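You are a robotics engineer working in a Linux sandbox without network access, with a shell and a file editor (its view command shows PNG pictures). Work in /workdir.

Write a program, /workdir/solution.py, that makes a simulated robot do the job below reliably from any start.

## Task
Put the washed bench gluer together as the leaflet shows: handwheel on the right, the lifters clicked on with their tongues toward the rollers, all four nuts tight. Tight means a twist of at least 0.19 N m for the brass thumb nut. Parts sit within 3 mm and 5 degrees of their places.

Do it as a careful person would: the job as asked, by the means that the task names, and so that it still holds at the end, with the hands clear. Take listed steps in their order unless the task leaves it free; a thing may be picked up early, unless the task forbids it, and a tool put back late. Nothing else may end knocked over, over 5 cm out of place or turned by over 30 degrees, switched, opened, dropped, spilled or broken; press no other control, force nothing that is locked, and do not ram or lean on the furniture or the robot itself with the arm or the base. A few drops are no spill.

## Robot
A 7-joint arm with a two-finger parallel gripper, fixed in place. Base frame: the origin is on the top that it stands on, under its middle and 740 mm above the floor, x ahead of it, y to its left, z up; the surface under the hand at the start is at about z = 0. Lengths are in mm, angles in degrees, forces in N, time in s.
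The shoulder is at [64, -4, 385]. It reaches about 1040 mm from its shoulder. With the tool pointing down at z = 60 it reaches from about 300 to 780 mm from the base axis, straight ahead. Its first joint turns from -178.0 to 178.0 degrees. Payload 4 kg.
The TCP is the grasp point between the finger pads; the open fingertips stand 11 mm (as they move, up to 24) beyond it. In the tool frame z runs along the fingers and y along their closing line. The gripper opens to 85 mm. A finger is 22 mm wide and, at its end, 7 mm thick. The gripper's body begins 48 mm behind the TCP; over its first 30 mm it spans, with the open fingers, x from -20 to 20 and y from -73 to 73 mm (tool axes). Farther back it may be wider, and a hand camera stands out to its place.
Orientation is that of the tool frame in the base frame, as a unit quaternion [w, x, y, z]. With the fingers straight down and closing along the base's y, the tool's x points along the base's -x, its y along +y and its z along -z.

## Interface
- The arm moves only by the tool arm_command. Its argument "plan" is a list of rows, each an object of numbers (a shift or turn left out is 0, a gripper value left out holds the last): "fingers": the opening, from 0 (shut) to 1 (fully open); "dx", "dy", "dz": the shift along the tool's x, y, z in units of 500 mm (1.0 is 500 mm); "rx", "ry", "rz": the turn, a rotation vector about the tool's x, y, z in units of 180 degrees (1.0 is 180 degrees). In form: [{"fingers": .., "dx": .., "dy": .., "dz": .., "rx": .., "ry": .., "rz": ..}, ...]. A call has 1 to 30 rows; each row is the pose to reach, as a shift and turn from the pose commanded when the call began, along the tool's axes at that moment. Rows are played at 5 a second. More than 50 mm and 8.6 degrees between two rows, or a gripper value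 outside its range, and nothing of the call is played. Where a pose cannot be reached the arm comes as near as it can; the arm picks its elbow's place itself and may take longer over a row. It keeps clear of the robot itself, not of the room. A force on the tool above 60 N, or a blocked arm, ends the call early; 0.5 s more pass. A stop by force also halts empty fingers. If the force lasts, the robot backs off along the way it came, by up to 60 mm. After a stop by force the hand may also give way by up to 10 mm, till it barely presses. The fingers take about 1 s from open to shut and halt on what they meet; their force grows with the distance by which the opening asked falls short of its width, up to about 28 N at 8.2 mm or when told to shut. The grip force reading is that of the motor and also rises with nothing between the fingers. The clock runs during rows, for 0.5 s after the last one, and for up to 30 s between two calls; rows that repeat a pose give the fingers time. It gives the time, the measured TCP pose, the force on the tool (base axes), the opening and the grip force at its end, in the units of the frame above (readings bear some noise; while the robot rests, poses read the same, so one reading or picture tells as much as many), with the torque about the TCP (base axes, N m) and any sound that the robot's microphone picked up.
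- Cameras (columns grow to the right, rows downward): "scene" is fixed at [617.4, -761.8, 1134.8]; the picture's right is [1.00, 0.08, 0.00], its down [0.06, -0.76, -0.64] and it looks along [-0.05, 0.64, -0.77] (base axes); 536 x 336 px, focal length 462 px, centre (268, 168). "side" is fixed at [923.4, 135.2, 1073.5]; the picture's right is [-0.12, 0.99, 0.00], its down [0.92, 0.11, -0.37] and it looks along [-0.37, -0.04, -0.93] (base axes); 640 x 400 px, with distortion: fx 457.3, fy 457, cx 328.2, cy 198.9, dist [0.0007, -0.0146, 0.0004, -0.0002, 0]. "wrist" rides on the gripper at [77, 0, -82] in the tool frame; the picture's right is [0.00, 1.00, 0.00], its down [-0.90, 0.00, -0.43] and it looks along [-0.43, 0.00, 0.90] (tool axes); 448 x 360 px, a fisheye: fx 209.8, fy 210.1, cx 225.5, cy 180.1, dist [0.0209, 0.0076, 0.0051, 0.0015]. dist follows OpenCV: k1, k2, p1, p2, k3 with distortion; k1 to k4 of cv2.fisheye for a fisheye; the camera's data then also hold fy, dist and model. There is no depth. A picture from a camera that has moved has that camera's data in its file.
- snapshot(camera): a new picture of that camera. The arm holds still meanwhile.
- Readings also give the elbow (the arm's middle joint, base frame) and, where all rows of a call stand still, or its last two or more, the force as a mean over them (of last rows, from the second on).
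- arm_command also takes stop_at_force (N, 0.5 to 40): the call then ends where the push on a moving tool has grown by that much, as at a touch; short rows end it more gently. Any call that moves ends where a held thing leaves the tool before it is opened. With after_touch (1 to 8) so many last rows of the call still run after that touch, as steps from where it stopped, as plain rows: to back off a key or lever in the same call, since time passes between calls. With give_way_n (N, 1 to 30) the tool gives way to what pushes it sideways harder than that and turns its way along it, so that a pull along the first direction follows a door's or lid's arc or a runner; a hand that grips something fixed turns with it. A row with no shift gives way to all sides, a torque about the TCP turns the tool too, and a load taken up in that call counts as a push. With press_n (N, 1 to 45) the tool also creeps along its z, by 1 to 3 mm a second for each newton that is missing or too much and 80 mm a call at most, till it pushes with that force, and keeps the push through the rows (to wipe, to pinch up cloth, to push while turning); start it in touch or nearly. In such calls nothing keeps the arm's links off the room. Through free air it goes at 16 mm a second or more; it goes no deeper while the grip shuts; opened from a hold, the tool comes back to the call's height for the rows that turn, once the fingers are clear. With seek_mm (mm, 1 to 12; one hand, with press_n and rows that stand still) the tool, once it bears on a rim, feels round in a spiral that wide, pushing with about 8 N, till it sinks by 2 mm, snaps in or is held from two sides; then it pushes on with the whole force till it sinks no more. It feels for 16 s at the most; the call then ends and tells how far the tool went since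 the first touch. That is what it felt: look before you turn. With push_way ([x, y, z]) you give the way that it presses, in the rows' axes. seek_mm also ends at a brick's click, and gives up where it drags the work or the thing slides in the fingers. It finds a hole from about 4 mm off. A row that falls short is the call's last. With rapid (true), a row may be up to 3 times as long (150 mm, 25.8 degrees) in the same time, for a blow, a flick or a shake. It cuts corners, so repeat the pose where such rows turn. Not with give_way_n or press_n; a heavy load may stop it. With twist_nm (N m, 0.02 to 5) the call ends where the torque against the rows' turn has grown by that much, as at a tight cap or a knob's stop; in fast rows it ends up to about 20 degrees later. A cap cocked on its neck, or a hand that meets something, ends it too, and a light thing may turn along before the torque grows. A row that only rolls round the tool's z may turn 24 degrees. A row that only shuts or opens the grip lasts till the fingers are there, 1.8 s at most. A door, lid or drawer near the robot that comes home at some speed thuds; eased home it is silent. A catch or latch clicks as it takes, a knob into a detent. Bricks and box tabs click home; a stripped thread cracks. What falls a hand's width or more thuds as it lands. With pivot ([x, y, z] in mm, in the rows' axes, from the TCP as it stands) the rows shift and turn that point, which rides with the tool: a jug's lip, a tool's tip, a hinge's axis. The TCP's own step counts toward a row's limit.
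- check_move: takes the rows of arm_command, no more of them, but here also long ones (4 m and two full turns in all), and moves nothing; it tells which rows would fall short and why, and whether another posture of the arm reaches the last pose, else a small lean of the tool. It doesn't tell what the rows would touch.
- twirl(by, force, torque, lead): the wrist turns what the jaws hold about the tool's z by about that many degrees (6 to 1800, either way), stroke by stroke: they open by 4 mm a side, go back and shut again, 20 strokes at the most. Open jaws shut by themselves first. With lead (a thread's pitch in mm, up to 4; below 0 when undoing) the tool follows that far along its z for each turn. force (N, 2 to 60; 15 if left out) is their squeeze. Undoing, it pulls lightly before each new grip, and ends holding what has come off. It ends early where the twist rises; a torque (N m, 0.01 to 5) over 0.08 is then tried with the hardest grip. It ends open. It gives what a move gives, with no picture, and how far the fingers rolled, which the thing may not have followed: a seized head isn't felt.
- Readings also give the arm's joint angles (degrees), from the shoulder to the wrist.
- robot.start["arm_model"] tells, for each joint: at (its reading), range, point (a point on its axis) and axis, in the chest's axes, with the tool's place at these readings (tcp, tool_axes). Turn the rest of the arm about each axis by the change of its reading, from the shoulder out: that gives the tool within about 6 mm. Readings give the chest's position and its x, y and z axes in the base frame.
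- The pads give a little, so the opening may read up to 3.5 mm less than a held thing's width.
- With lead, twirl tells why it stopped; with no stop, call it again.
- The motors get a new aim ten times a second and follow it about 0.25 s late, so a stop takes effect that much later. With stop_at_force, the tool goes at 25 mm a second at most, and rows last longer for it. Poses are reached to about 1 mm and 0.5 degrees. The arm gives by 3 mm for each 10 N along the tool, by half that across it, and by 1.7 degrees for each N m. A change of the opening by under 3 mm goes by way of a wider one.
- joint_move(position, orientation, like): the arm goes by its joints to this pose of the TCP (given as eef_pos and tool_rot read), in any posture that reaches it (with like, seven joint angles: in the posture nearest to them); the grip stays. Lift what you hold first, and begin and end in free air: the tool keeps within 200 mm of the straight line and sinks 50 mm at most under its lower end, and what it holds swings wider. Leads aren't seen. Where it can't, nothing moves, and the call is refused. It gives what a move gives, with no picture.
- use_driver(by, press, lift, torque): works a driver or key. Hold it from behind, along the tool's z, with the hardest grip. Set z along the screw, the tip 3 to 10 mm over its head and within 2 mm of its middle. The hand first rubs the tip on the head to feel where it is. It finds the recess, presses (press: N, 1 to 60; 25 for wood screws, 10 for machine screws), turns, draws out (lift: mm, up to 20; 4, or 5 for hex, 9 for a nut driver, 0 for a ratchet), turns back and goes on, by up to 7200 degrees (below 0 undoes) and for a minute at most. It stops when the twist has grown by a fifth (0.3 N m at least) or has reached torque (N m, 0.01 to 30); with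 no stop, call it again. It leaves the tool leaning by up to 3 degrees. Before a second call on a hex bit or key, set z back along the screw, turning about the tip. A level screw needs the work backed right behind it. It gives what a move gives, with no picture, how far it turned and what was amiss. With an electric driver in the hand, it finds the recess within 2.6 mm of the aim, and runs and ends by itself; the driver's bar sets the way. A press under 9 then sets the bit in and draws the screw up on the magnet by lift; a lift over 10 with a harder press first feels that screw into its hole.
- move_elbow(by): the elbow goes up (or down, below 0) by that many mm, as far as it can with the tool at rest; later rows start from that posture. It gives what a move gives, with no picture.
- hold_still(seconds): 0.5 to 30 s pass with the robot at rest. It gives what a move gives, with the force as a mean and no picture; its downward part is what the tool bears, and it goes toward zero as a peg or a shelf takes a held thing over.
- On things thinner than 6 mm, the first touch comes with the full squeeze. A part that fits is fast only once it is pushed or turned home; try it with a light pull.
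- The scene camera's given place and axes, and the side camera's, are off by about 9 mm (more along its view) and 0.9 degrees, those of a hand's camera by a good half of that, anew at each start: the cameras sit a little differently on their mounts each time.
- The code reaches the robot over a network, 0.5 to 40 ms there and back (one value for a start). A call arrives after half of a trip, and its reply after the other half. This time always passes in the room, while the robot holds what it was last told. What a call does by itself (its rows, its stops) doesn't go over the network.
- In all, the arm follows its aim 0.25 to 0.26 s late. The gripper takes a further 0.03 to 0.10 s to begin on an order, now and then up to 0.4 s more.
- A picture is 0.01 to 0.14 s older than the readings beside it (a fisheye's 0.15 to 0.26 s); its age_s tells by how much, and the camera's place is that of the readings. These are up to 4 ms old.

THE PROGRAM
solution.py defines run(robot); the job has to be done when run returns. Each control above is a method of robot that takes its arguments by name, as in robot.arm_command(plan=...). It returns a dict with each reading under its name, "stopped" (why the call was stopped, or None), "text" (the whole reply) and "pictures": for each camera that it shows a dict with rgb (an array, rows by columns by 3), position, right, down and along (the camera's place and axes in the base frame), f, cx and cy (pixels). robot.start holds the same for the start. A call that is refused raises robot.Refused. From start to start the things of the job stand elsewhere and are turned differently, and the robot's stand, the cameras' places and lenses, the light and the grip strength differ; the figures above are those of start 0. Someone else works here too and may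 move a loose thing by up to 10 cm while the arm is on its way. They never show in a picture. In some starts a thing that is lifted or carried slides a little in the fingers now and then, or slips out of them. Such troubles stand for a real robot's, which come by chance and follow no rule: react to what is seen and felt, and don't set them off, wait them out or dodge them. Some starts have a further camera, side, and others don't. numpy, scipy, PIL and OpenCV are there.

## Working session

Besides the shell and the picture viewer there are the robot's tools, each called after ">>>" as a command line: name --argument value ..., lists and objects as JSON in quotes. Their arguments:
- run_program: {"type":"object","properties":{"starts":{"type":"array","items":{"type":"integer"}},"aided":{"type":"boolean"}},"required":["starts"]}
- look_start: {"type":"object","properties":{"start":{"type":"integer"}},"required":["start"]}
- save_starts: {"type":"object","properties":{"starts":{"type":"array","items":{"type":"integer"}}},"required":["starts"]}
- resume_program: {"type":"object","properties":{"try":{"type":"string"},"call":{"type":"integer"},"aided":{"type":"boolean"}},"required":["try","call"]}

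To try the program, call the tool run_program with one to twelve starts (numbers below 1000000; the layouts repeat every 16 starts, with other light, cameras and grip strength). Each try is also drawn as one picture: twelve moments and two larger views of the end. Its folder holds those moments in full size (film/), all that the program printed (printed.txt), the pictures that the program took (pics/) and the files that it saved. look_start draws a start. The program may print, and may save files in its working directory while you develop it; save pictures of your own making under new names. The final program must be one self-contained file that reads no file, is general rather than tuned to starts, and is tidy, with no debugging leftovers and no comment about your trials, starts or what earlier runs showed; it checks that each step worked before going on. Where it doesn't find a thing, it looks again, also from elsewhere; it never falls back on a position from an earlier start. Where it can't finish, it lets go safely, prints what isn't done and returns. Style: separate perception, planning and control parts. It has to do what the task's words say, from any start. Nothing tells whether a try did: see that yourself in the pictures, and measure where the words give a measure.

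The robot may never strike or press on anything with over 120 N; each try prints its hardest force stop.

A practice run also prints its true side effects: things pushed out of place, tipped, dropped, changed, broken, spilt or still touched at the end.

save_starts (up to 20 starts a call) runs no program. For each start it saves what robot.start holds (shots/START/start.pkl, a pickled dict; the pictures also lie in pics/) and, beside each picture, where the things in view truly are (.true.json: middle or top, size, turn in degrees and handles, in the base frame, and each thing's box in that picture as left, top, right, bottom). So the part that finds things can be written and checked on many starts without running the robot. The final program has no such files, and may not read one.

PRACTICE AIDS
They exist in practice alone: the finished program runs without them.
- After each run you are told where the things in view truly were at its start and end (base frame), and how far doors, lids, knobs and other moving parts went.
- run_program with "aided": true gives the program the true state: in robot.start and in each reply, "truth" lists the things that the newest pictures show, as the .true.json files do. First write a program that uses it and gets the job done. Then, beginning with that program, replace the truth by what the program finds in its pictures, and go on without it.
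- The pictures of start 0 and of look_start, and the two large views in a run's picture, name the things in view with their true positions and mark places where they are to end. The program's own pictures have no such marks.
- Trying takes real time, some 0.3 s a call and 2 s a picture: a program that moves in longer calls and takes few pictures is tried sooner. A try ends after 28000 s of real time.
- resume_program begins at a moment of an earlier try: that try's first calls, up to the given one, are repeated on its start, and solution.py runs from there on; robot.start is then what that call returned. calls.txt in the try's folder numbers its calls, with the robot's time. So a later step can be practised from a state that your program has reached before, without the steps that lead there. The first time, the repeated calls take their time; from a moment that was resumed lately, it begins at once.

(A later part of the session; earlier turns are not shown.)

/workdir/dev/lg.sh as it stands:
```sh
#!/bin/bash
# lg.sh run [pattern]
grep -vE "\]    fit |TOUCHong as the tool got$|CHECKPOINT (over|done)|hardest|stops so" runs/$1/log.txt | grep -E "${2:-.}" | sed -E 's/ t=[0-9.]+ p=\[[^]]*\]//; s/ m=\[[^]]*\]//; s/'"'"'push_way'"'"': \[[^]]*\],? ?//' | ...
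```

>>> run_program --starts '[16,17,18,19,20,21]' --aided true

```text
start 16: the program ran to its end; ended at 668 s after 402 calls; force stops 0; side effects: none; picture: runs/032_start16/film.png
truly, at the start (base frame, mm): glue trough middle [304.0, -152.0, 14.0], turned 72.0 degrees; brass glue roller middle [301.0, 37.0, 25.0], turned -30.0 degrees; rubber feed roller middle [236.0, 68.0, 24.0], turned -30.0 degrees; blue bearing block middle [668.0, 143.0, 17.0], turned -53.0 degrees; black top strap middle [774.0, 415.0, 6.0], turned 153.0 degrees; blue bearing block middle [717.0, 260.0, 17.0], turned -38.0 degrees; black top strap middle [588.0, 67.0, 6.0], turned 93.0 degrees; feed table middle [626.0, 447.0, 22.0], turned 53.0 degrees; brass thumb nut middle [661.0, 200.0, 6.0], turned 121.0 degrees; brass thumb nut middle [682.0, 339.0, 6.0], turned 6.0 degrees; brass thumb nut middle [805.0, 226.0, 6.0], turned 138.0 degrees; brass thumb nut middle [814.0, 496.0, 6.0], turned 102.0 degrees; white sheet lifter middle [437.0, -10.0, 12.0], turned 97.0 degrees; white sheet lifter middle [542.0, 95.0, 12.0], turned 135.0 degrees; white sheet lifter middle [752.0, 164.0, 12.0], turned 17.0 degrees; leaflet middle [316.0, 422.0, 133.0], turned 53.0 degrees
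truly, at the end (base frame, mm): glue trough middle [533.0, -16.0, 14.0], turned 120.0 degrees; brass glue roller middle [301.0, 37.0, 25.0], turned -30.0 degrees; rubber feed roller middle [236.0, 68.0, 24.0], turned -30.0 degrees; blue bearing block middle [676.0, 147.0, 17.0], turned -53.0 degrees; black top strap middle [774.0, 415.0, 6.0], turned 153.0 degrees; blue bearing block middle [717.0, 260.0, 17.0], turned -38.0 degrees; black top strap middle [588.0, 65.0, 6.0], turned 91.0 degrees; feed table middle [626.0, 447.0, 22.0], turned 53.0 degrees; brass thumb nut middle [661.0, 200.0, 6.0], turned 121.0 degrees; brass thumb nut middle [682.0, 339.0, 6.0], turned 6.0 degrees; brass thumb nut middle [805.0, 226.0, 6.0], turned 138.0 degrees; brass thumb nut middle [814.0, 496.0, 6.0], turned 102.0 degrees; white sheet lifter middle [437.0, -10.0, 12.0], turned 97.0 degrees; white sheet lifter middle [542.0, 95.0, 12.0], turned 135.0 degrees; white sheet lifter middle [752.0, 164.0, 12.0], turned 17.0 degrees; roller rest middle [268.0, 50.0, 14.0], turned 60.0 degrees
RuntimeError("gave up: ('TROUBLE', Trouble('the glue trough cannot be held as it needs to be'))") real 757 calls 402

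start 17: the program ran to its end; ended at 392 s after 265 calls; force stops 0; side effects: gluer lifter on the floor; picture: runs/032_start17/film.png
truly, at the start (base frame, mm): glue trough middle [676.0, 454.0, 14.0], turned -89.0 degrees; brass glue roller middle [609.0, 296.0, 25.0], turned 63.0 degrees; rubber feed roller middle [581.0, 229.0, 24.0], turned 63.0 degrees; blue bearing block middle [510.0, 414.0, 17.0], turned 113.0 degrees; black top strap middle [170.0, 335.0, 6.0], turned 44.0 degrees; blue bearing block middle [-72.0, 358.0, 17.0], turned 25.0 degrees; black top strap middle [0.0, 330.0, 6.0], turned -26.0 degrees; feed table middle [309.0, 221.0, 15.0], turned -168.0 degrees; brass thumb nut middle [341.0, 429.0, 6.0], turned 90.0 degrees; brass thumb nut middle [194.0, 439.0, 6.0], turned 1.0 degrees; brass thumb nut middle [97.0, 427.0, 6.0], turned 109.0 degrees; brass thumb nut middle [59.0, 365.0, 6.0], turned 121.0 degrees; white sheet lifter middle [402.0, 430.0, 12.0], turned 59.0 degrees; white sheet lifter middle [453.0, 475.0, 12.0], turned -80.0 degrees; white sheet lifter middle [270.0, 473.0, 12.0], turned 171.0 degrees; feed table rest middle [110.0, 225.0, 6.0], turned -180.0 degrees
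truly, at the end (base frame, mm): glue trough middle [364.0, 310.0, 24.0], turned -179.0 degrees; brass glue roller middle [361.0, 310.0, 48.0], turned 90.0 degrees; rubber feed roller middle [580.0, 228.0, 24.0], turned 63.0 degrees; blue bearing block middle [510.0, 414.0, 17.0], turned 113.0 degrees; black top strap middle [170.0, 335.0, 6.0], turned 44.0 degrees; blue bearing block middle [-72.0, 358.0, 17.0], turned 25.0 degrees; black top strap middle [0.0, 330.0, 6.0], turned -26.0 degrees; feed table middle [309.0, 221.0, 15.0], turned -168.0 degrees; brass thumb nut middle [341.0, 429.0, 6.0], turned 90.0 degrees; brass thumb nut middle [194.0, 439.0, 6.0], turned 1.0 degrees; brass thumb nut middle [97.0, 427.0, 6.0], turned 109.0 degrees; brass thumb nut middle [59.0, 365.0, 6.0], turned 121.0 degrees; white sheet lifter middle [384.0, 522.0, 12.0], turned 83.0 degrees; white sheet lifter middle [132.0, 756.0, -719.0], turned 74.0 degrees; white sheet lifter middle [270.0, 473.0, 12.0], turned 171.0 degrees; feed table rest middle [110.0, 225.0, 6.0], turned -180.0 degrees
RuntimeError("gave up: ('TROUBLE', Trouble('the arm stopped on its way: stopped in row 16: the held thing left the tool; the commanded pose is now the measured one'))") real 458 calls 265

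start 18: the program ran to its end; ended at 693 s after 468 calls; force stops 0; side effects: none; picture: runs/032_start18/film.png
truly, at the start (base frame, mm): glue trough middle [625.0, 415.0, 14.0], turned 178.0 degrees; brass glue roller middle [674.0, 276.0, 25.0], turned 99.0 degrees; rubber feed roller middle [691.0, 206.0, 24.0], turned 99.0 degrees; blue bearing block middle [405.0, 221.0, 17.0], turned -134.0 degrees; black top strap middle [-34.0, 415.0, 6.0], turned 67.0 degrees; blue bearing block middle [15.0, 510.0, 17.0], turned 65.0 degrees; black top strap middle [170.0, 491.0, 6.0], turned 107.0 degrees; feed table middle [149.0, 298.0, 22.0], turned -173.0 degrees; brass thumb nut middle [261.0, 459.0, 6.0], turned -72.0 degrees; brass thumb nut middle [265.0, 518.0, 6.0], turned 176.0 degrees; brass thumb nut middle [148.0, 379.0, 6.0], turned 146.0 degrees; brass thumb nut middle [72.0, 383.0, 6.0], turned -56.0 degrees; white sheet lifter middle [482.0, 445.0, 12.0], turned 159.0 degrees; white sheet lifter middle [411.0, 460.0, 12.0], turned 22.0 degrees; white sheet lifter middle [254.0, 381.0, 12.0], turned 28.0 degrees; feed table rest middle [149.0, 299.0, 6.0], turned -173.0 degrees
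truly, at the end (base frame, mm): glue trough middle [415.0, 310.0, 24.0], turned 0.0 degrees; brass glue roller middle [408.0, 310.0, 48.0], turned 90.0 degrees; rubber feed roller middle [690.0, 206.0, 24.0], turned 100.0 degrees; blue bearing block middle [405.0, 221.0, 17.0], turned -134.0 degrees; black top strap middle [-34.0, 415.0, 6.0], turned 67.0 degrees; blue bearing block middle [15.0, 510.0, 17.0], turned 65.0 degrees; black top strap middle [170.0, 491.0, 6.0], turned 107.0 degrees; feed table middle [415.0, 341.0, 61.0], turned 179.0 degrees; brass thumb nut middle [261.0, 459.0, 6.0], turned -72.0 degrees; brass thumb nut middle [265.0, 518.0, 6.0], turned 176.0 degrees; brass thumb nut middle [148.0, 379.0, 6.0], turned 146.0 degrees; brass thumb nut middle [72.0, 383.0, 6.0], turned -56.0 degrees; white sheet lifter middle [415.0, 276.0, 60.0], turned -180.0 degrees; white sheet lifter middle [457.0, 276.0, 60.0], turned -180.0 degrees; white sheet lifter middle [373.0, 275.0, 60.0], turned -179.0 degrees; roller rest middle [684.0, 242.0, 14.0], turned -170.0 degrees
RuntimeError("gave up: ('TROUBLE', Trouble('the fingers cannot get at the feed table'))") real 740 calls 468

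start 19: the program ran to its end; ended at 903 s after 590 calls; force stops 0; side effects: none; picture: runs/032_start19/film.png
truly, at the start (base frame, mm): glue trough middle [702.0, -228.0, 14.0], turned 142.0 degrees; brass glue roller middle [655.0, -328.0, 25.0], turned 55.0 degrees; rubber feed roller middle [618.0, -390.0, 24.0], turned 55.0 degrees; blue bearing block middle [374.0, -191.0, 17.0], turned 65.0 degrees; black top strap middle [293.0, -47.0, 6.0], turned 162.0 degrees; blue bearing block middle [382.0, 44.0, 17.0], turned 149.0 degrees; black top strap middle [181.0, 201.0, 6.0], turned -73.0 degrees; feed table middle [327.0, 205.0, 10.0], turned -31.0 degrees; brass thumb nut middle [490.0, -11.0, 6.0], turned -52.0 degrees; brass thumb nut middle [465.0, 50.0, 6.0], turned -75.0 degrees; brass thumb nut middle [413.0, 153.0, 6.0], turned 138.0 degrees; brass thumb nut middle [248.0, 120.0, 6.0], turned -97.0 degrees; white sheet lifter middle [614.0, -25.0, 12.0], turned -129.0 degrees; white sheet lifter middle [591.0, -86.0, 12.0], turned -147.0 degrees; white sheet lifter middle [540.0, 34.0, 12.0], turned -5.0 degrees; feed table rest middle [202.0, -25.0, 6.0], turned 135.0 degrees
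truly, at the end (base frame, mm): glue trough middle [442.0, -144.0, 24.0], turned 135.0 degrees; brass glue roller middle [438.0, -142.0, 48.0], turned 45.0 degrees; rubber feed roller middle [618.0, -390.0, 24.0], turned 55.0 degrees; blue bearing block middle [374.0, -191.0, 17.0], turned 65.0 degrees; black top strap middle [293.0, -47.0, 6.0], turned 162.0 degrees; blue bearing block middle [382.0, 44.0, 17.0], turned 149.0 degrees; black top strap middle [181.0, 201.0, 6.0], turned -73.0 degrees; feed table middle [327.0, 205.0, 10.0], turned -31.0 degrees; brass thumb nut middle [490.0, -11.0, 6.0], turned -52.0 degrees; brass thumb nut middle [465.0, 50.0, 6.0], turned -75.0 degrees; brass thumb nut middle [413.0, 153.0, 6.0], turned 138.0 degrees; brass thumb nut middle [248.0, 120.0, 6.0], turned -97.0 degrees; white sheet lifter middle [447.0, -199.0, 60.0], turned 135.0 degrees; white sheet lifter middle [418.0, -169.0, 60.0], turned 135.0 degrees; white sheet lifter middle [442.0, -288.0, 12.0], turned -120.0 degrees; leaflet middle [310.0, -388.0, 133.0], turned 147.0 degrees
RuntimeError("gave up: ('TROUBLE', Trouble('the sheet lifter cannot be held as it needs to be'))") real 1003 calls 590

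start 20: the program ran to its end; ended at 2201 s after 1389 calls; force stops 0; side effects: none; picture: runs/032_start20/film.png
truly, at the start (base frame, mm): glue trough middle [385.0, -59.0, 14.0], turned 55.0 degrees; brass glue roller middle [291.0, -11.0, 25.0], turned -49.0 degrees; rubber feed roller middle [239.0, 39.0, 24.0], turned -49.0 degrees; blue bearing block middle [426.0, 295.0, 17.0], turned -43.0 degrees; black top strap middle [721.0, 214.0, 6.0], turned 141.0 degrees; blue bearing block middle [448.0, 258.0, 17.0], turned -31.0 degrees; black top strap middle [778.0, 369.0, 6.0], turned 122.0 degrees; feed table middle [651.0, 401.0, 22.0], turned 12.0 degrees; brass thumb nut middle [627.0, 255.0, 6.0], turned -39.0 degrees; brass thumb nut middle [695.0, 292.0, 6.0], turned -60.0 degrees; brass thumb nut middle [808.0, 229.0, 6.0], turned 14.0 degrees; brass thumb nut middle [839.0, 326.0, 6.0], turned -137.0 degrees; white sheet lifter middle [578.0, -46.0, 12.0], turned 111.0 degrees; white sheet lifter middle [641.0, 199.0, 12.0], turned -7.0 degrees; white sheet lifter middle [651.0, 95.0, 12.0], turned 40.0 degrees; leaflet middle [349.0, 448.0, 133.0], turned 38.0 degrees
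truly, at the end (base frame, mm): glue trough middle [493.0, 195.0, 24.0], turned 45.0 degrees; brass glue roller middle [496.0, 199.0, 48.0], turned -45.0 degrees; rubber feed roller middle [492.0, 196.0, 81.0], turned -45.0 degrees; blue bearing block middle [436.0, 139.0, 69.0], turned -135.0 degrees; black top strap middle [435.0, 140.0, 92.0], turned -135.0 degrees; blue bearing block middle [547.0, 250.0, 69.0], turned -135.0 degrees; black top strap middle [548.0, 250.0, 92.0], turned -135.0 degrees; feed table middle [523.0, 163.0, 73.0], turned 45.0 degrees; brass thumb nut middle [453.0, 201.0, 50.0], turned -132.0 degrees; brass thumb nut middle [418.0, 158.0, 111.0], turned -122.0 degrees; brass thumb nut middle [528.0, 268.0, 111.0], turned 119.0 degrees; brass thumb nut middle [565.0, 231.0, 111.0], turned -167.0 degrees; white sheet lifter middle [497.0, 249.0, 60.0], turned 45.0 degrees; white sheet lifter middle [437.0, 189.0, 60.0], turned 45.0 degrees; white sheet lifter middle [467.0, 219.0, 60.0], turned 45.0 degrees; leaflet middle [349.0, 448.0, 133.0], turned 38.0 degrees
RuntimeError("gave up: ('TROUBLE', Trouble('the fingers cannot get at the thumb nut'))") real 3534 calls 1389

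start 21: the program ran to its end; ended at 339 s after 203 calls; force stops 0; side effects: none; picture: runs/032_start21/film.png
truly, at the start (base frame, mm): glue trough middle [322.0, -159.0, 14.0], turned -103.0 degrees; brass glue roller middle [321.0, 41.0, 25.0], turned -18.0 degrees; rubber feed roller middle [251.0, 58.0, 24.0], turned -18.0 degrees; blue bearing block middle [475.0, -25.0, 17.0], turned 114.0 degrees; black top strap middle [677.0, 354.0, 6.0], turned 42.0 degrees; blue bearing block middle [861.0, 463.0, 17.0], turned -130.0 degrees; black top strap middle [513.0, 352.0, 6.0], turned -116.0 degrees; feed table middle [708.0, 327.0, 22.0], turned -133.0 degrees; brass thumb nut middle [745.0, 175.0, 6.0], turned -66.0 degrees; brass thumb nut middle [767.0, 292.0, 6.0], turned 43.0 degrees; brass thumb nut middle [644.0, 306.0, 6.0], turned -166.0 degrees; brass thumb nut middle [778.0, 347.0, 6.0], turned 169.0 degrees; white sheet lifter middle [501.0, 51.0, 12.0], turned 168.0 degrees; white sheet lifter middle [656.0, 93.0, 12.0], turned 140.0 degrees; white sheet lifter middle [569.0, 118.0, 12.0], turned -17.0 degrees; roller rest middle [286.0, 47.0, 14.0], turned 72.0 degrees
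truly, at the end (base frame, mm): glue trough middle [378.0, 250.0, 14.0], turned 60.0 degrees; brass glue roller middle [321.0, 41.0, 25.0], turned -18.0 degrees; rubber feed roller middle [251.0, 58.0, 24.0], turned -18.0 degrees; blue bearing block middle [475.0, -25.0, 17.0], turned 114.0 degrees; black top strap middle [677.0, 354.0, 6.0], turned 42.0 degrees; blue bearing block middle [861.0, 463.0, 17.0], turned -130.0 degrees; black top strap middle [513.0, 352.0, 6.0], turned -116.0 degrees; feed table middle [708.0, 327.0, 22.0], turned -133.0 degrees; brass thumb nut middle [745.0, 175.0, 6.0], turned -66.0 degrees; brass thumb nut middle [767.0, 292.0, 6.0], turned 43.0 degrees; brass thumb nut middle [644.0, 306.0, 6.0], turned -166.0 degrees; brass thumb nut middle [778.0, 347.0, 6.0], turned 169.0 degrees; white sheet lifter middle [501.0, 51.0, 12.0], turned 168.0 degrees; white sheet lifter middle [656.0, 93.0, 12.0], turned 140.0 degrees; white sheet lifter middle [569.0, 118.0, 12.0], turned -17.0 degrees; leaflet middle [341.0, 437.0, 133.0], turned 43.0 degrees
RuntimeError("gave up: ('TROUBLE', Trouble('the fingers cannot get at the glue trough'))") real 412 calls 203
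```

```bash
cd /workdir; for s in 16 21 19; do echo == $s; dev/lg.sh 032_start$s 'TROUBLE|left the|thud|put down|way out|short|search|found|DROP|hover|grip|confirm|REFUSED|joint_mo|leant|\] down|Error' 130 | tail -32; done
```

```text
== 16
[227] put down at 0.45 [ 0.6 -0.8 -2.4] eased 0.0 [ 0.  0. -1.]
[234] hover glue trough [534.26 -17.91  14.04] moved 0.64 0.22 score 0.82
[240] grip 56.1 56.0 off [ 0.02  0.76 -0.35] force 30.2
[247] put down at 0.54 [-0.1  0.3 -0.6] eased 0.0 [ 0.  0. -1.]
[254] hover glue trough [534.48 -16.79  13.87] moved 0.83 0.08 score 0.87
[260] grip 56.2 56.0 off [0.28 0.14 0.02] force 30.2
[267] put down at 3.95 [ 0.2 -0.2 -2.3] eased 0.0 [ 0.  0. -1.]
[274] hover glue trough [533.8  -16.14  13.88] moved 1.23 0.17 score 0.89
[278] grip 56.2 56.0 off [ 0.87 -1.   -0.19] force 31.0
[285] put down at -0.83 [ 0.1 -0.4 -2.3] eased 0.0 [ 0.  0. -1.]
[288] TROUBLE the glue trough cannot be held as it needs to be
[292] hover glue trough [532.91 -16.92  14.  ] moved 1.09 0.28 score 0.85
[298] grip 56.3 56.0 off [-0.54 -0.31  1.09] force 30.6
[305] put down at 1.72 [-0.2 -1.  -1.3] eased 0.0 [ 0.  0. -1.]
[312] hover glue trough [534.4  -16.46  14.01] moved 1.04 0.09 score 0.83
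[316] grip 55.9 56.0 off [-0.14 -0.08  0.08] force 30.3
[323] put down at 0.31 [-0.5  0.8 -1.6] eased 0.0 [ 0.  0. -1.]
[330] hover glue trough [534.   -18.04  13.84] moved 0.7 0.12 score 0.87
[335] grip 56.1 56.0 off [0.52 0.41 0.75] force 30.5
[342] put down at 3.12 [-0.1  0.2 -2.5] eased 0.0 [ 0.  0. -1.]
[349] hover glue trough [533.27 -16.06  13.97] moved 1.46 0.12 score 0.87
[355] grip 56.1 56.0 off [ 0.61  1.01 -0.08] force 30.2
[362] put down at 5.75 [ 0.6 -0.9 -1.7] eased 0.0 [ 0.  0. -1.]
[369] hover glue trough [532.53 -16.09  13.91] moved 1.88 0.25 score 0.88
[374] grip 56.2 56.0 off [ 0.22  0.04 -0.23] force 30.2
[381] put down at 0.21 [-1.  -0.2 -2. ] eased 0.0 [ 0.  0. -1.]
[388] hover glue trough [533.21 -17.69  13.88] moved 0.77 0.2 score 0.86
[392] grip 56.1 56.0 off [-0.54  0.16  0.31] force 30.5
[399] put down at 0.48 [ 0.1 -0.1 -2.4] eased 0.0 [ 0.  0. -1.]
    log("TROUBLE", trouble)
    if TROUBLES[0] > TROUBLES[1]: raise RuntimeError(f'gave up: {a}')
RuntimeError: gave up: ('TROUBLE', Trouble('the glue trough cannot be held as it needs to be'))
== 21
[85] hover glue trough [ 321.87 -159.17   14.31] moved 1.03 0.23 score 0.79
[89] grip 3.1 2.0 off [-0.68  0.23 -0.07] force 32.6
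[96] put down at 1.12 [-0.5  0.2 -1.8] eased 0.0 [0. 0. 1.]
[103] hover glue trough [ 427.42 -123.76   13.89] moved 1.52 0.4 score 0.63
[109] grip 2.6 2.0 off [-0.22 -0.12 -0.51] force 32.3
[121] down [ 1.63  0.41 40.51] []
[131] down [-0.42 -0.1  38.24] []
[142] down [ 1.31  0.15 40.84] []
[144] TROUBLE the glue trough will not go onto its seat
[150] put down at 10.78 [-0.3 -0.8 -1. ] eased 0.0 [0. 0. 1.]
[178] search glue trough [-32.14 123.14  27.  ] 1.2
[195] found 0.82 [377.79 249.41  14.51] [ 0.01  0.01 -1.  ]
[199] TROUBLE the fingers cannot get at the glue trough
    log("TROUBLE", trouble)
    if TROUBLES[0] > TROUBLES[1]: raise RuntimeError(f'gave up: {a}')
RuntimeError: gave up: ('TROUBLE', Trouble('the fingers cannot get at the glue trough'))
== 19
[413] hover sheet lifter [548.16 -27.49  12.  ] moved 0.88 0.03 score 0.83
[418] grip 13.9 14.0 off [0.21 0.56 0.33] force 27.6
[426] put down at 0.04 [-0.5 -0.4 -0.1] eased 0.0 [0. 0. 1.]
[433] hover sheet lifter [ 441.71 -288.52   12.02] moved 0.96 0.29 score 0.89
[439] grip 14.0 14.0 off [ 0.24 -0.35  0.51] force 27.8
   [446] arm_comm 8 {'stop_at_force': 3.0} f=[-0.2, 0.4, 0.1] w=0.3 q7=83 stopped in row 2: the held thing left the tool; the comm
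[446] put down at 39.92 [-0.2  0.4  0.1] eased 0.0 [0. 0. 1.]
[453] hover sheet lifter [548.04 -28.2   11.98] moved 0.5 0.5 score 0.93
[457] grip 14.0 14.0 off [0.   0.03 0.35] force 27.8
[465] put down at 0.37 [0.7 0.1 0.6] eased 0.0 [0. 0. 1.]
[468] TROUBLE the sheet lifter cannot be held as it needs to be
[472] hover sheet lifter [ 441.21 -288.37   12.02] moved 0.51 0.89 score 0.91
[478] grip 14.1 14.0 off [0.1  0.02 1.1 ] force 28.1
[486] put down at 1.0 [ 0.2 -0.2  0.1] eased 0.0 [0. 0. 1.]
[493] hover sheet lifter [548.35 -28.92  12.  ] moved 0.95 0.41 score 0.9
[499] grip 13.7 14.0 off [0.08 0.67 0.11] force 27.9
[507] put down at 0.02 [ 0.1  0.2 -0.4] eased 0.0 [0. 0. 1.]
[514] hover sheet lifter [ 442.12 -287.94   12.03] moved 1.42 0.29 score 0.91
[518] grip 13.7 14.0 off [-0.25 -0.73  0.39] force 28.2
[526] put down at 0.05 [-0.7 -0.1  0.8] eased 0.0 [0. 0. 1.]
[533] hover sheet lifter [547.77 -27.63  12.  ] moved 0.61 0.26 score 0.93
[539] grip 14.1 14.0 off [-0.12 -0.28  0.22] force 27.5
[547] put down at 0.21 [0.5 0.3 0.6] eased 0.0 [0. 0. 1.]
[554] hover sheet lifter [ 440.35 -288.7    12.02] moved 0.6 0.13 score 0.92
[560] grip 14.0 14.0 off [-0.4   0.61 -0.69] force 28.2
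[568] put down at -0.02 [-0.2 -0.7  0.6] eased 0.0 [0. 0. 1.]
[575] hover sheet lifter [547.89 -28.05  12.02] moved 0.33 0.21 score 0.85
[579] grip 13.9 14.0 off [0.15 0.23 0.3 ] force 28.0
[587] put down at 0.03 [0.3 0.5 1.1] eased 0.0 [0. 0. 1.]
    log("TROUBLE", trouble)
    if TROUBLES[0] > TROUBLES[1]: raise RuntimeError(f'gave up: {a}')
RuntimeError: gave up: ('TROUBLE', Trouble('the sheet lifter cannot be held as it needs to be'))
```

```bash
cd /workdir; ls; ls runs | tail -20; wc -l src/*.py; cat build.sh; cat dev/lg.sh
```

```text
build.sh
dev
pics
runs
shots
solution.py
src
src_030
start0
v
026_start2
027_start3
028_start3
029_start14
029_start2
029_start6
029_start8
030_start10
030_start11
030_start12
030_start13
030_start7
030_start9
031_start7
032_start16
032_start17
032_start18
032_start19
032_start20
032_start21
    85 src/a_head.py
   133 src/b_shape.py
   223 src/c_parts.py
   244 src/d_percep.py
   245 src/e_find.py
   103 src/e_search.py
    55 src/f_scene.py
   176 src/g_plan.py
   251 src/h_grasp.py
   165 src/i_control.py
   146 src/j_eyes.py
   366 src/k_job.py
  2192 total
#!/bin/bash
# build.sh [dev files...]
cd /workdir; cat src/*.py "$@" > solution.py; python -c "import ast;ast.parse(open('solution.py').read())" && wc -l solution.py
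#!/bin/bash
# lg.sh run [pattern]
grep -vE "\]    fit |TOUCHong as the tool got$|CHECKPOINT (over|done)|hardest|stops so" runs/$1/log.txt | grep -E "${2:-.}" | sed -E 's/ t=[0-9.]+ p=\[[^]]*\]//; s/ m=\[[^]]*\]//; s/'"'"'push_way'"'"': \[[^]]*\],? ?//' | cut -c1-${3:-210}
```

```bash
cd /workdir; cat src/a_head.py src/b_shape.py src/c_parts.py
```

```text
"""Puts the bench gluer together: trough, glue roller, lifters, feed table, blocks, feed roller, straps, nuts.

Lengths are in mm.  A pose is a 4 x 4 matrix.  The file has four parts: models, perception, planning, control.
"""
import contextlib
import functools
import itertools
import re

import cv2
import numpy as np
from scipy.ndimage import gaussian_filter
from scipy.optimize import least_squares
from scipy.spatial import ConvexHull, cKDTree
from scipy.spatial.transform import Rotation

X, Y, Z = np.eye(3)


def unit(v):
    v = np.asarray(v, float)
    return v / (np.linalg.norm(v, axis=-1, keepdims=True) + 1e-12)


def turn(rotvec):
    return cv2.Rodrigues(np.asarray(rotvec, float))[0]


def turn_about(axis, degrees):
    return turn(np.asarray(axis, float) * np.radians(degrees))


def rotvec_of(R):
    return Rotation.from_matrix(R).as_rotvec()


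def pose(p=(0, 0, 0), R=None):
    T = np.eye(4)
    T[:3, 3] = p
    if R is not None:
        T[:3, :3] = R
    return T


def flat_pose(x, y, z=0.0, yaw=0.0):
    return pose((x, y, z), turn_about(Z, yaw))


def inverse(T):
    return pose(-T[:3, :3].T @ T[:3, 3], T[:3, :3].T)


def apply(T, P):
    return np.asarray(P, float) @ T[:3, :3].T + T[:3, 3]


def shifted(T, d):
    return pose(T[:3, 3] + d, T[:3, :3])


def yaw_of(T):
    return np.degrees(np.arctan2(T[1, 0], T[0, 0]))


def angle_between(A, B):
    return np.degrees(np.linalg.norm(rotvec_of(A[:3, :3].T @ B[:3, :3])))


def distance(A, B):
    return np.linalg.norm(A[:3, 3] - B[:3, 3])


def degrees_apart(u, v):
    return np.degrees(np.arccos(np.clip(u @ v, -1, 1)))


def between(A, B, t):
    """The pose a share t of the way from A to B."""
    R = A[:3, :3] @ turn(t * rotvec_of(A[:3, :3].T @ B[:3, :3]))
    return pose((1 - t) * A[:3, 3] + t * B[:3, 3], R)


def ramp(x, low, high):
    return np.clip((x - low) / (high - low), 0, 1)


# ====================================================================== models

class Box:
    """A convex solid with eight corners, indexed by their side in x, y and z."""

    def __init__(self, xs, ys, zs, paint="grey", corners=None):
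        self.paint = paint
        c = np.array(list(itertools.product(sorted(xs), sorted(ys), sorted(zs))), float)
        self.corners = c if corners is None else corners(c)
        grid = self.corners.reshape(2, 2, 2, 3)
        self.faces = [np.moveaxis(grid, a, 0)[s] for a in range(3) for s in (0, 1)]
        middle = self.corners.mean(0)
        normals = unit([np.cross(f[1, 1] - f[0, 0], f[1, 0] - f[0, 1]) for f in self.faces])
        centres = np.array([f.mean((0, 1)) for f in self.faces])
        self.normals = normals * np.sign(((centres - middle) * normals).sum(1))[:, None]
        self.offsets = (centres * self.normals).sum(1)
        self.wire = np.vstack([self.corners] + [P for P, _ in self.edges(25.0)])

    def edges(self, step):
        grid = self.corners.reshape(2, 2, 2, 3)
        for axis in range(3):
            first, last = np.moveaxis(grid, axis, 0).reshape(2, 4, 3)
            for a, b in zip(first, last):
                n = int(np.linalg.norm(b - a) / step + 0.37)
                if n:
                    yield a + (np.arange(n)[:, None] + 0.5) / n * (b - a), np.tile(unit(b - a), (n, 1))

    def skin(self, step):
        for f, normal in zip(self.faces, self.normals):
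            n, m = (max(1, int(np.linalg.norm(e - f[0, 0]) / step + 0.6)) for e in (f[1, 0], f[0, 1]))
            u, v = (g.reshape(-1, 1) for g in np.meshgrid((np.arange(n) + 0.5) / n, (np.arange(m) + 0.5) / m))
            P = (1 - u) * ((1 - v) * f[0, 0] + v * f[0, 1]) + u * ((1 - v) * f[1, 0] + v * f[1, 1])
            yield P, np.tile(normal, (len(P), 1))


class Rod:
    """A cylinder along one of the model's axes."""

    def __init__(self, axis, through, span, radius, paint="steel"):
        self.paint, self.radius = paint, radius
        self.axis, self.u, self.v = np.roll(np.eye(3), -axis, 0)
        base = np.insert(np.array(through, float), axis, 0.0)
        self.ends = np.array([base + s * self.axis for s in sorted(span)])
        ring = self.ring(12)
        self.normals = np.vstack([ring, -self.axis, self.axis])
        self.offsets = np.r_[ring @ base + 0.966 * radius, -min(span), max(span)]
        self.corners = self.wire = np.vstack([e + radius * ring for e in self.ends])

    def ring(self, n):
        a = np.arange(n)[:, None] * 2 * np.pi / n
        return np.cos(a) * self.u + np.sin(a) * self.v

    def stations(self, step):
        n = max(1, int(np.linalg.norm(self.ends[1] - self.ends[0]) / step + 0.37))
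        return self.ends[0] + (np.arange(n)[:, None] + 0.5) / n * (self.ends[1] - self.ends[0])

    def edges(self, step):
        ring = self.ring(max(12, int(2 * np.pi * self.radius / step + 0.37)))
        for end in self.ends:
            yield end + self.radius * ring, np.cross(self.axis, ring)

    def outline(self, eye, step):
        """The two lines along which the mantle is seen edge-on from eye."""
        off = eye - self.ends[0]
        off = off - (off @ self.axis) * self.axis
        c = min(self.radius / (np.linalg.norm(off) + 1e-9), 0.99)
        toward = unit(off)
        P = self.stations(step)
        for side in (1, -1):
            n = c * toward + side * np.sqrt(1 - c * c) * np.cross(self.axis, toward)
            yield P + self.radius * n, np.tile(self.axis, (len(P), 1))

    def skin(self, step):
        ring = self.ring(max(8, int(2 * np.pi * self.radius / step)))
        for p in self.stations(step):
            yield p + self.radius * ring, ring
        for end, sign in zip(self.ends, (-1, 1)):
            yield end + 0.7 * self.radius * ring, np.tile(sign * self.axis, (len(ring), 1))


class Shape:
    """A rigid thing: convex solids, and upright bores as (x, y, z of both mouths, radius)."""

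    def __init__(self, solids, bores=(), step=3.0):
        self.solids, self.bores, self.step = solids, bores, step
        width = max(len(s.offsets) for s in solids)
        pick = [np.minimum(np.arange(width), len(s.offsets) - 1) for s in solids]
        self.normals = np.array([s.normals[i] for s, i in zip(solids, pick)])
        self.offsets = np.array([s.offsets[i] for s, i in zip(solids, pick)])
        self.corners = np.vstack([s.corners for s in solids])
        self.low, self.high = self.corners.min(0), self.corners.max(0)
        self.radius = np.linalg.norm(self.corners, axis=1).max()
        P, T = (np.vstack(a) for a in zip(*[e for s in solids for e in s.edges(step)]))
        keep = self.on_crease(P, T)
        mouths = [e for x, y, zs, r in bores for e in Rod(2, (x, y), zs, r).edges(step)]
        self.points = np.vstack([P[keep]] + [e[0] for e in mouths])
        self.tangents = np.vstack([T[keep]] + [e[1] for e in mouths])
        skins = [(P, N, [s.paint] * len(P)) for s in solids for P, N in s.skin(1.5 * step)]
        P, N, paint = (np.concatenate(a) for a in zip(*skins))
        keep = self.clearance(P + 0.3 * N) > 0.1
        for x, y, _, r in bores:
            keep &= np.hypot(P[:, 0] - x, P[:, 1] - y) > r + 1.0
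        self.skin, self.skin_normals, self.paint = P[keep], N[keep], paint[keep]
        self.hull = np.vstack([self.skin, self.points, self.corners])

    def clearance(self, P):
        """A lower bound of each point's distance from the shape; below 0 inside it."""
        P = np.asarray(P, float)
        d = (P @ self.normals.reshape(-1, 3).T).reshape(len(P), *self.offsets.shape) - self.offsets
        return np.max([d.max(2).min(1)] + [r - np.hypot(P[:, 0] - x, P[:, 1] - y) for x, y, _, r in self.bores], 0)

    def on_crease(self, P, T):
        """Tells true edges from seams where solids meet flush or lie inside each other."""
        u = unit(np.cross(T, np.eye(3)[np.abs(T).argmin(1)]))
        v = np.cross(T, u)
        angles = (np.arange(8) + 0.5) * np.pi / 4
        inside = sum(self.clearance(P + 0.25 * (np.cos(a) * u + np.sin(a) * v)) < 0 for a in angles)
        return (inside != 4) & (inside < 8)

    def edges(self, eye):
        lines = [e for s in self.solids if isinstance(s, Rod) for e in s.outline(eye, self.step)]
        return np.vstack([self.points] + [e[0] for e in lines]), np.vstack([self.tangents] + [e[1] for e in lines])

    def hides(self, eye, P, grow=-0.15):
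        """Which points lie behind or in the shape, seen from eye."""
        gap = self.offsets + grow - self.normals @ eye
        rate = ((P - eye) @ self.normals.reshape(-1, 3).T).reshape(len(P), *gap.shape)
        t = gap / np.where(np.abs(rate) < 1e-9, 1e-9, rate)
        enter = np.where(rate <= -1e-9, t, 0.0).max(2)
        leave = np.where(rate > -1e-9, t, 1.0).min(2)
        return (np.maximum(enter, 0.0) < np.minimum(leave, 1.0)).any(1)


def frame_shape():
    """Origin on the bench under the rollers' axis; x to the right, y to the back."""
    solids = [Box((-107, 107), (-73.2, 57.3), (0, 10.4)), Box((-75, 75), (41, 49), (42.5, 57.8))]
    for k in (1, -1):
        wall = (70 * k, 85.8 * k)
        solids += [Box(wall, (-40.2, 53.8), (10.4, 43)), Box(wall, (-40.2, -5.5), (43, 52)),
                   Box(wall, (5.5, 53.8), (43, 52)), Box(wall, (-71.8, -40.2), (10.4, 63)),
                   Rod(2, (78 * k, -56), (63, 72), 2.9), Box((-60, 60), (29.3 * k, 32.2 * k), (10.4, 16.5))]
        solids += [Rod(2, (78 * k, y), (52, 115), 3.8) for y in (-26, 26)]
        solids += [Box((x + 7.9 * k, x + 11.4 * k), (38.3, 51.5), (43, 62)) for x in (-42, 0, 42)]
    return Shape(solids, step=3.5)


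def leaflet_shape():
    def sheet(foot):
        return Box((-215, 215), (0, 1), (0, 265), "paper",
                   lambda c: c + np.where(c[:, 2:] > 0, 55, foot) * Y)
    return Shape([sheet(-96), sheet(96)], step=9.0)


def trough_shape():
    walls = [Box((-68.4, 68.4), (28 * k, 26 * k), (2, 28)) for k in (1, -1)]
    ends = [Box((68.4 * k, 66.4 * k), (-26, 26), (2, 28)) for k in (1, -1)]
    shape = Shape([Box((-68.4, 68.4), (-28, 28), (0, 2))] + walls + ends)
    straight = (np.abs(shape.points[:, :2]) < (62, 22)).any(1)
    shape.points, shape.tangents = shape.points[straight], shape.tangents[straight]
    return shape


def roller_shape(radius, collar, shaft, paint, wheel=()):
    return Shape([Rod(0, (0, 0), (-59.6, 59.6), radius, paint), Rod(0, (0, 0), (-68.4, 68.4), collar),
                  Rod(0, (0, 0), (-89.5, 89.5), shaft), *wheel])


def lifter_shape():
    def taper(c):
        c[:, 2] = np.where(c[:, 1] < -20, np.where(c[:, 2] > 18, 18.8, 18.0), c[:, 2])
        return c
    legs = [Box((-7, 7), (4 * k, 10 * k), (0, 10.5), "white") for k in (1, -1)]
    return Shape([Box((-7, 7), (-10, 10), (10.5, 24), "white"), *legs,
                  Box((-5, 5), (-31, -10), (14, 21.3), "white", taper)], step=1.5)


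def table_shape():
    fences = [Box((44.7 * k, 51.2 * k), (-16, 25.5), (5.3, 18.8)) for k in (1, -1)]
    plate = [Box((-86.8, 86.8), (-16, 14.8), (0, 5.3)), Box((-61.8, 61.8), (14.8, 38.8), (0, 5.3))]
    return Shape(plate + fences, [(x, 0, (0, 5.3), 3.4) for x in (-78, 78)])


def block_shape():
    halves = [Box((-7.9, 7.9), (4.2 * k, 34.8 * k), (25, 34), "blue") for k in (1, -1)]
    return Shape([Box((-7.9, 7.9), (-34.8, 34.8), (0, 25), "blue"), *halves],
                 [(0, y, (0, 34), 4.5) for y in (-26, 26)], 2.0)


def strap_shape():
    return Shape([Box((-7.9, 7.9), (-34.9, 34.9), (0, 11.9), "black")],
                 [(0, y, (0, 11.9), 4.5) for y in (-26, 26)], 2.0)


def nut_shape():
    return Shape([Rod(2, (0, 0), (0, 12), 12.1, "brass")], [(0, 0, (0, 12), 4.3)], 2.0)


def rest_shape(inner, outer, half, height, bar, bar_height):
    cheeks = [Box((inner * k, outer * k), (-half, half), (0, height), "wood") for k in (1, -1)]
    return Shape(cheeks + [Box((-inner, inner), (-bar, bar), (0, bar_height), "wood")])


def fingertip(opening):
    """How far the fingertips stand beyond the TCP; they swing forward as they shut."""
    return np.sqrt(57.5 ** 2 - (opening / 2 - 5.5) ** 2) - 33.0


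def hand_solids(opening):
    """The gripper and its camera in the tool frame."""
    tip, half = fingertip(opening), opening / 2
    solids = []
    for k in (1, -1):
        def link(thickness, near, far):
            def lean(c):
                back = c[:, 2] < tip - 60
                c[back, 1] = k * np.where(np.abs(c[back, 1]) > half + 10, far, 5)
                return c
            return Box((-thickness, thickness), (k * half, k * near), (-72, tip - 44), corners=lean)
        solids += [Box((-11, 11), (k * half, k * (half + 7.5)), (tip - 38, tip)),
                   Box((-7.5, 7.5), (k * (half + 7.5), k * (half + 14.5)), (tip - 44, tip - 6)),
                   Box((-15, 15), (k * half, k * (half + 17)), (tip - 46, tip - 38)),
                   link(19.5, half + 22, 34), link(14, half + 34, 66 + 0.07 * opening),
                   Box((-19.5, 19.5), (0, k * (66 + 0.09 * opening)), (-100, -72))]
    return solids + [Box((-32, 32), (-30, 30), (-85, -50)), Box((-58, 40), (-44, 44), (-135, -80)),
                     Box((40, 103), (-17, 17), (-135, -84)), Box((-48, 48), (-48, 48), (-300, -135))]


@functools.lru_cache(maxsize=None)
def _hand_shape(opening):
    return Shape(hand_solids(opening), step=8.0)


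def hand_shape(opening):
    return _hand_shape(int(round(opening)))


class Grip:
    """Two opposite faces to hold: the closing axis, the box between the faces, and how deep the pads must reach."""

    def __init__(self, axis, low, high, cost=0.0, shifts=(0,), least=6.0):
        self.axis, self.cost, self.shifts, self.least = np.eye(3)[axis], cost, shifts, least
        self.centre, self.half = np.add(low, high) / 2, np.subtract(high, low) / 2
        self.width = 2 * self.half[axis]


class Kind:
    """A sort of thing: its shape and paint, the turns that leave it the same, how it may lie and be held."""

    def __init__(self, name, shape, paint, count=1, twins=(), spin=None, heights=(0.0,), falls=(), grips=()):
        self.name, self.shape, self.paint, self.count = name, shape, paint, count
        self.spin, self.heights, self.grips = spin, heights, grips
        self.middle = (shape.low + shape.high) / 2 if spin is None else (shape.low + shape.high) / 2 * Z
        self.twins = [np.eye(4)] + [self.turned(axis, 180) for axis in twins]
        self.turns_alike = spin is Z or any(axis is Z for axis in twins)
        self.lies = [pose((*-self.middle[:2], heights[0]))] + [self.lying(self.turned(*fall)) for fall in falls]
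        self.distinct_lies = len(self.lies) - (spin is Z)  # a disc looks the same upside down

    def turned(self, axis, degrees):
        return pose(self.middle, turn_about(axis, degrees)) @ pose(-self.middle)

    def lying(self, T):
        """T, shifted so that the thing rests on the bench with its middle over the origin."""
        return shifted(T, (*-self.middle[:2], -apply(T, self.shape.corners)[:, 2].min()))


FRAME = Kind("frame", frame_shape(), "grey")
LEAFLET = Kind("leaflet", leaflet_shape(), "paper")
ROLLER_REST = Kind("roller rest", rest_shape(70, 86, 54, 28, 7, 10), "wood", twins=[Z])
TABLE_REST = Kind("feed table rest", rest_shape(30, 40, 38, 12, 7, 8), "wood", twins=[Z])
TROUGH = Kind("glue trough", trough_shape(), "grey", twins=[Z], falls=[(X, 90), (X, 180)],
              grips=[Grip(1, (-60, y - 1, 2.5), (60, y + 1, 28), 0, (0, -20, 20), 14) for y in (-27, 27)]
              + [Grip(0, (x - 1, -24, 2.5), (x + 1, 24, 28), 6, least=16) for x in (-67.4, 67.4)]
              + [Grip(1, (-60, -28, 0), (60, 28, 28), 1, (0, -20, 20), 10)])
GLUE_ROLLER = Kind("glue roller", roller_shape(20, 8, 4.9, "brass", [Rod(0, (0, 0), (89, 101), 20.2, "black")]),
                   "brass", spin=X, heights=(25.0, 20.0),
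                   grips=[Grip(1, (-55, -20, -12.5), (59, 20, 12.5), 0, (0, -12, 12), 18)])
LIFTER = Kind("sheet lifter", lifter_shape(), "white", 3, falls=[(Y, 90), (Y, -90), (Y, 180), (X, -90)],
              grips=[Grip(0, (-7, -10, 0), (7, 10, 24), 0, (0, -3, 3, -6, 6)), Grip(1, (-5, -31, 8), (5, 10, 24), 8, least=9),
                     Grip(2, (-7, -10, 0), (7, 10, 24), 2)])
TABLE = Kind("feed table", table_shape(), "grey", heights=(12.0, 0.0), falls=[(Y, 180)],
             grips=[Grip(1, (-28, -16, -8), (28, 38.8, 5.3), least=4)]
             + [Grip(0, (x - 3.25, -16, 4.3), (x + 3.25, 25.5, 18.8), 1, (0, -8, 8), 9) for x in (-47.95, 47.95)])
BLOCK = Kind("bearing block", block_shape(), "blue", 2, twins=[Z], falls=[(Y, 90), (Y, 180), (X, 90)],
             grips=[Grip(0, (-7.9, -35, 0), (7.9, 35, 34), 0, (0, -18, 18), 11), Grip(1, (-8, -34.8, 0), (8, 34.8, 34), 3),
                    Grip(2, (-8, -35, 0), (8, 35, 34), 3)])
FEED_ROLLER = Kind("feed roller", roller_shape(12, 7, 4, "red"), "red", twins=[Z], spin=X, heights=(24.0, 12.0),
                   grips=[Grip(1, (-59, -12, -12), (59, 12, 12), 0, (0, -15, 15), 16)])
STRAP = Kind("top strap", strap_shape(), "black", 2, twins=[Z, X, Y], falls=[(Y, 90)],
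             grips=[Grip(0, (-7.9, -35, 0), (7.9, 35, 11.9), 0, (0, -18, 18)), Grip(1, (-8, -34.9, 0), (8, 34.9, 11.9), 3),
                    Grip(2, (-7.9, -35, 0), (7.9, 35, 11.9), 3)])
NUT = Kind("thumb nut", nut_shape(), "brass", 4, spin=Z, falls=[(X, 90), (X, 180)],
           grips=[Grip(1, (-12, -12.1, 0), (12, 12.1, 12), 0, (0, -3.5, 3.5)), Grip(2, (-12, -12, 0), (12, 12, 12), 3, least=10)])
PARTS = (TROUGH, GLUE_ROLLER, LIFTER, TABLE, BLOCK, FEED_ROLLER, STRAP, NUT)
STAND = Kind("robot's stand", Shape([Box((-128, 128), (-128, 228), (0, 102)), Rod(2, (60, 0), (102, 440), 55)], step=9.0), "")
POST = Kind("robot's post", Shape([Rod(2, (0, 0), (102, 130), 45), Rod(2, (0, 0), (130, 900), 30)], step=9.0), "")


class Seat:
    """A part's place on the frame.

    entry: how far above it the part first meets its guides; stop: how far above it the part comes to rest
    without being turned; lean: how far the tool may lean.
    """

    def __init__(self, kind, place, entry, lean=0, stop=0.0):
        self.kind, self.place, self.entry, self.lean, self.stop = kind, pose(place), entry, lean, stop


SEATS = ([Seat(TROUGH, (0, 0, 10.4), 42, 25), Seat(GLUE_ROLLER, (0, 0, 48), 9, 35)]
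         + [Seat(LIFTER, (x, 45, 48), 14) for x in (0, -42, 42)] + [Seat(TABLE, (0, -56, 63), 9, 20)]
         + [Seat(BLOCK, (x, 0, 52), 63) for x in (-78, 78)] + [Seat(FEED_ROLLER, (0, 0, 81), 9, 35)]
         + [Seat(STRAP, (x, 0, 86), 29) for x in (-78, 78)]
         + [Seat(NUT, (x, y, 98), 17, stop=8.0) for x, y in ((-78, 26), (78, -26), (78, 26), (-78, -26))])
THREAD_PITCH, TIGHT_TWIST = 1.25, 0.19


class Thing:
    """One thing of a kind at a pose in the base frame, with how well a view bears it out."""

    def __init__(self, kind, T, score=1.0, view=None):
        self.kind, self.T, self.score, self.view = kind, T, score, view
        self.shape, self.setbacks, self.missed_from = kind.shape, 0, []

    @property
    def trust(self):
        return self.score - 0.2 * self.setbacks

    @property
    def middle(self):
        return apply(self.T, self.kind.middle)


def gap(shape, T, thing, horizon):
    """The least distance between a shape at T and a thing, up to horizon."""
    into = inverse(thing.T) @ T
    if np.linalg.norm(into[:3, 3]) > shape.radius + thing.shape.radius + horizon:
        return horizon
    low, high = thing.shape.low - horizon, thing.shape.high + horizon
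    corners = apply(into, shape.corners)
    if (corners.min(0) > high).any() or (corners.max(0) < low).any():
        return horizon
    P = apply(into, shape.hull)
    P = P[((P > low) & (P < high)).all(1)]
    if not len(P):
        return horizon
    Q = apply(inverse(into), thing.shape.hull)
    Q = Q[((Q > shape.low - horizon) & (Q < shape.high + horizon)).all(1)]
    return min(thing.shape.clearance(P).min(), shape.clearance(Q).min(initial=horizon))


def overlaps(thing, others):
    """Whether a good share of a thing would lie inside another one, or that one inside it."""
    def share(a, b):
        return np.mean(b.shape.clearance(apply(inverse(b.T) @ a.T, a.shape.skin)) < 1.0)
    return any(max(share(thing, t), share(t, thing)) > 0.3 for t in others if gap(thing.shape, thing.T, t, 1) < 0)
```

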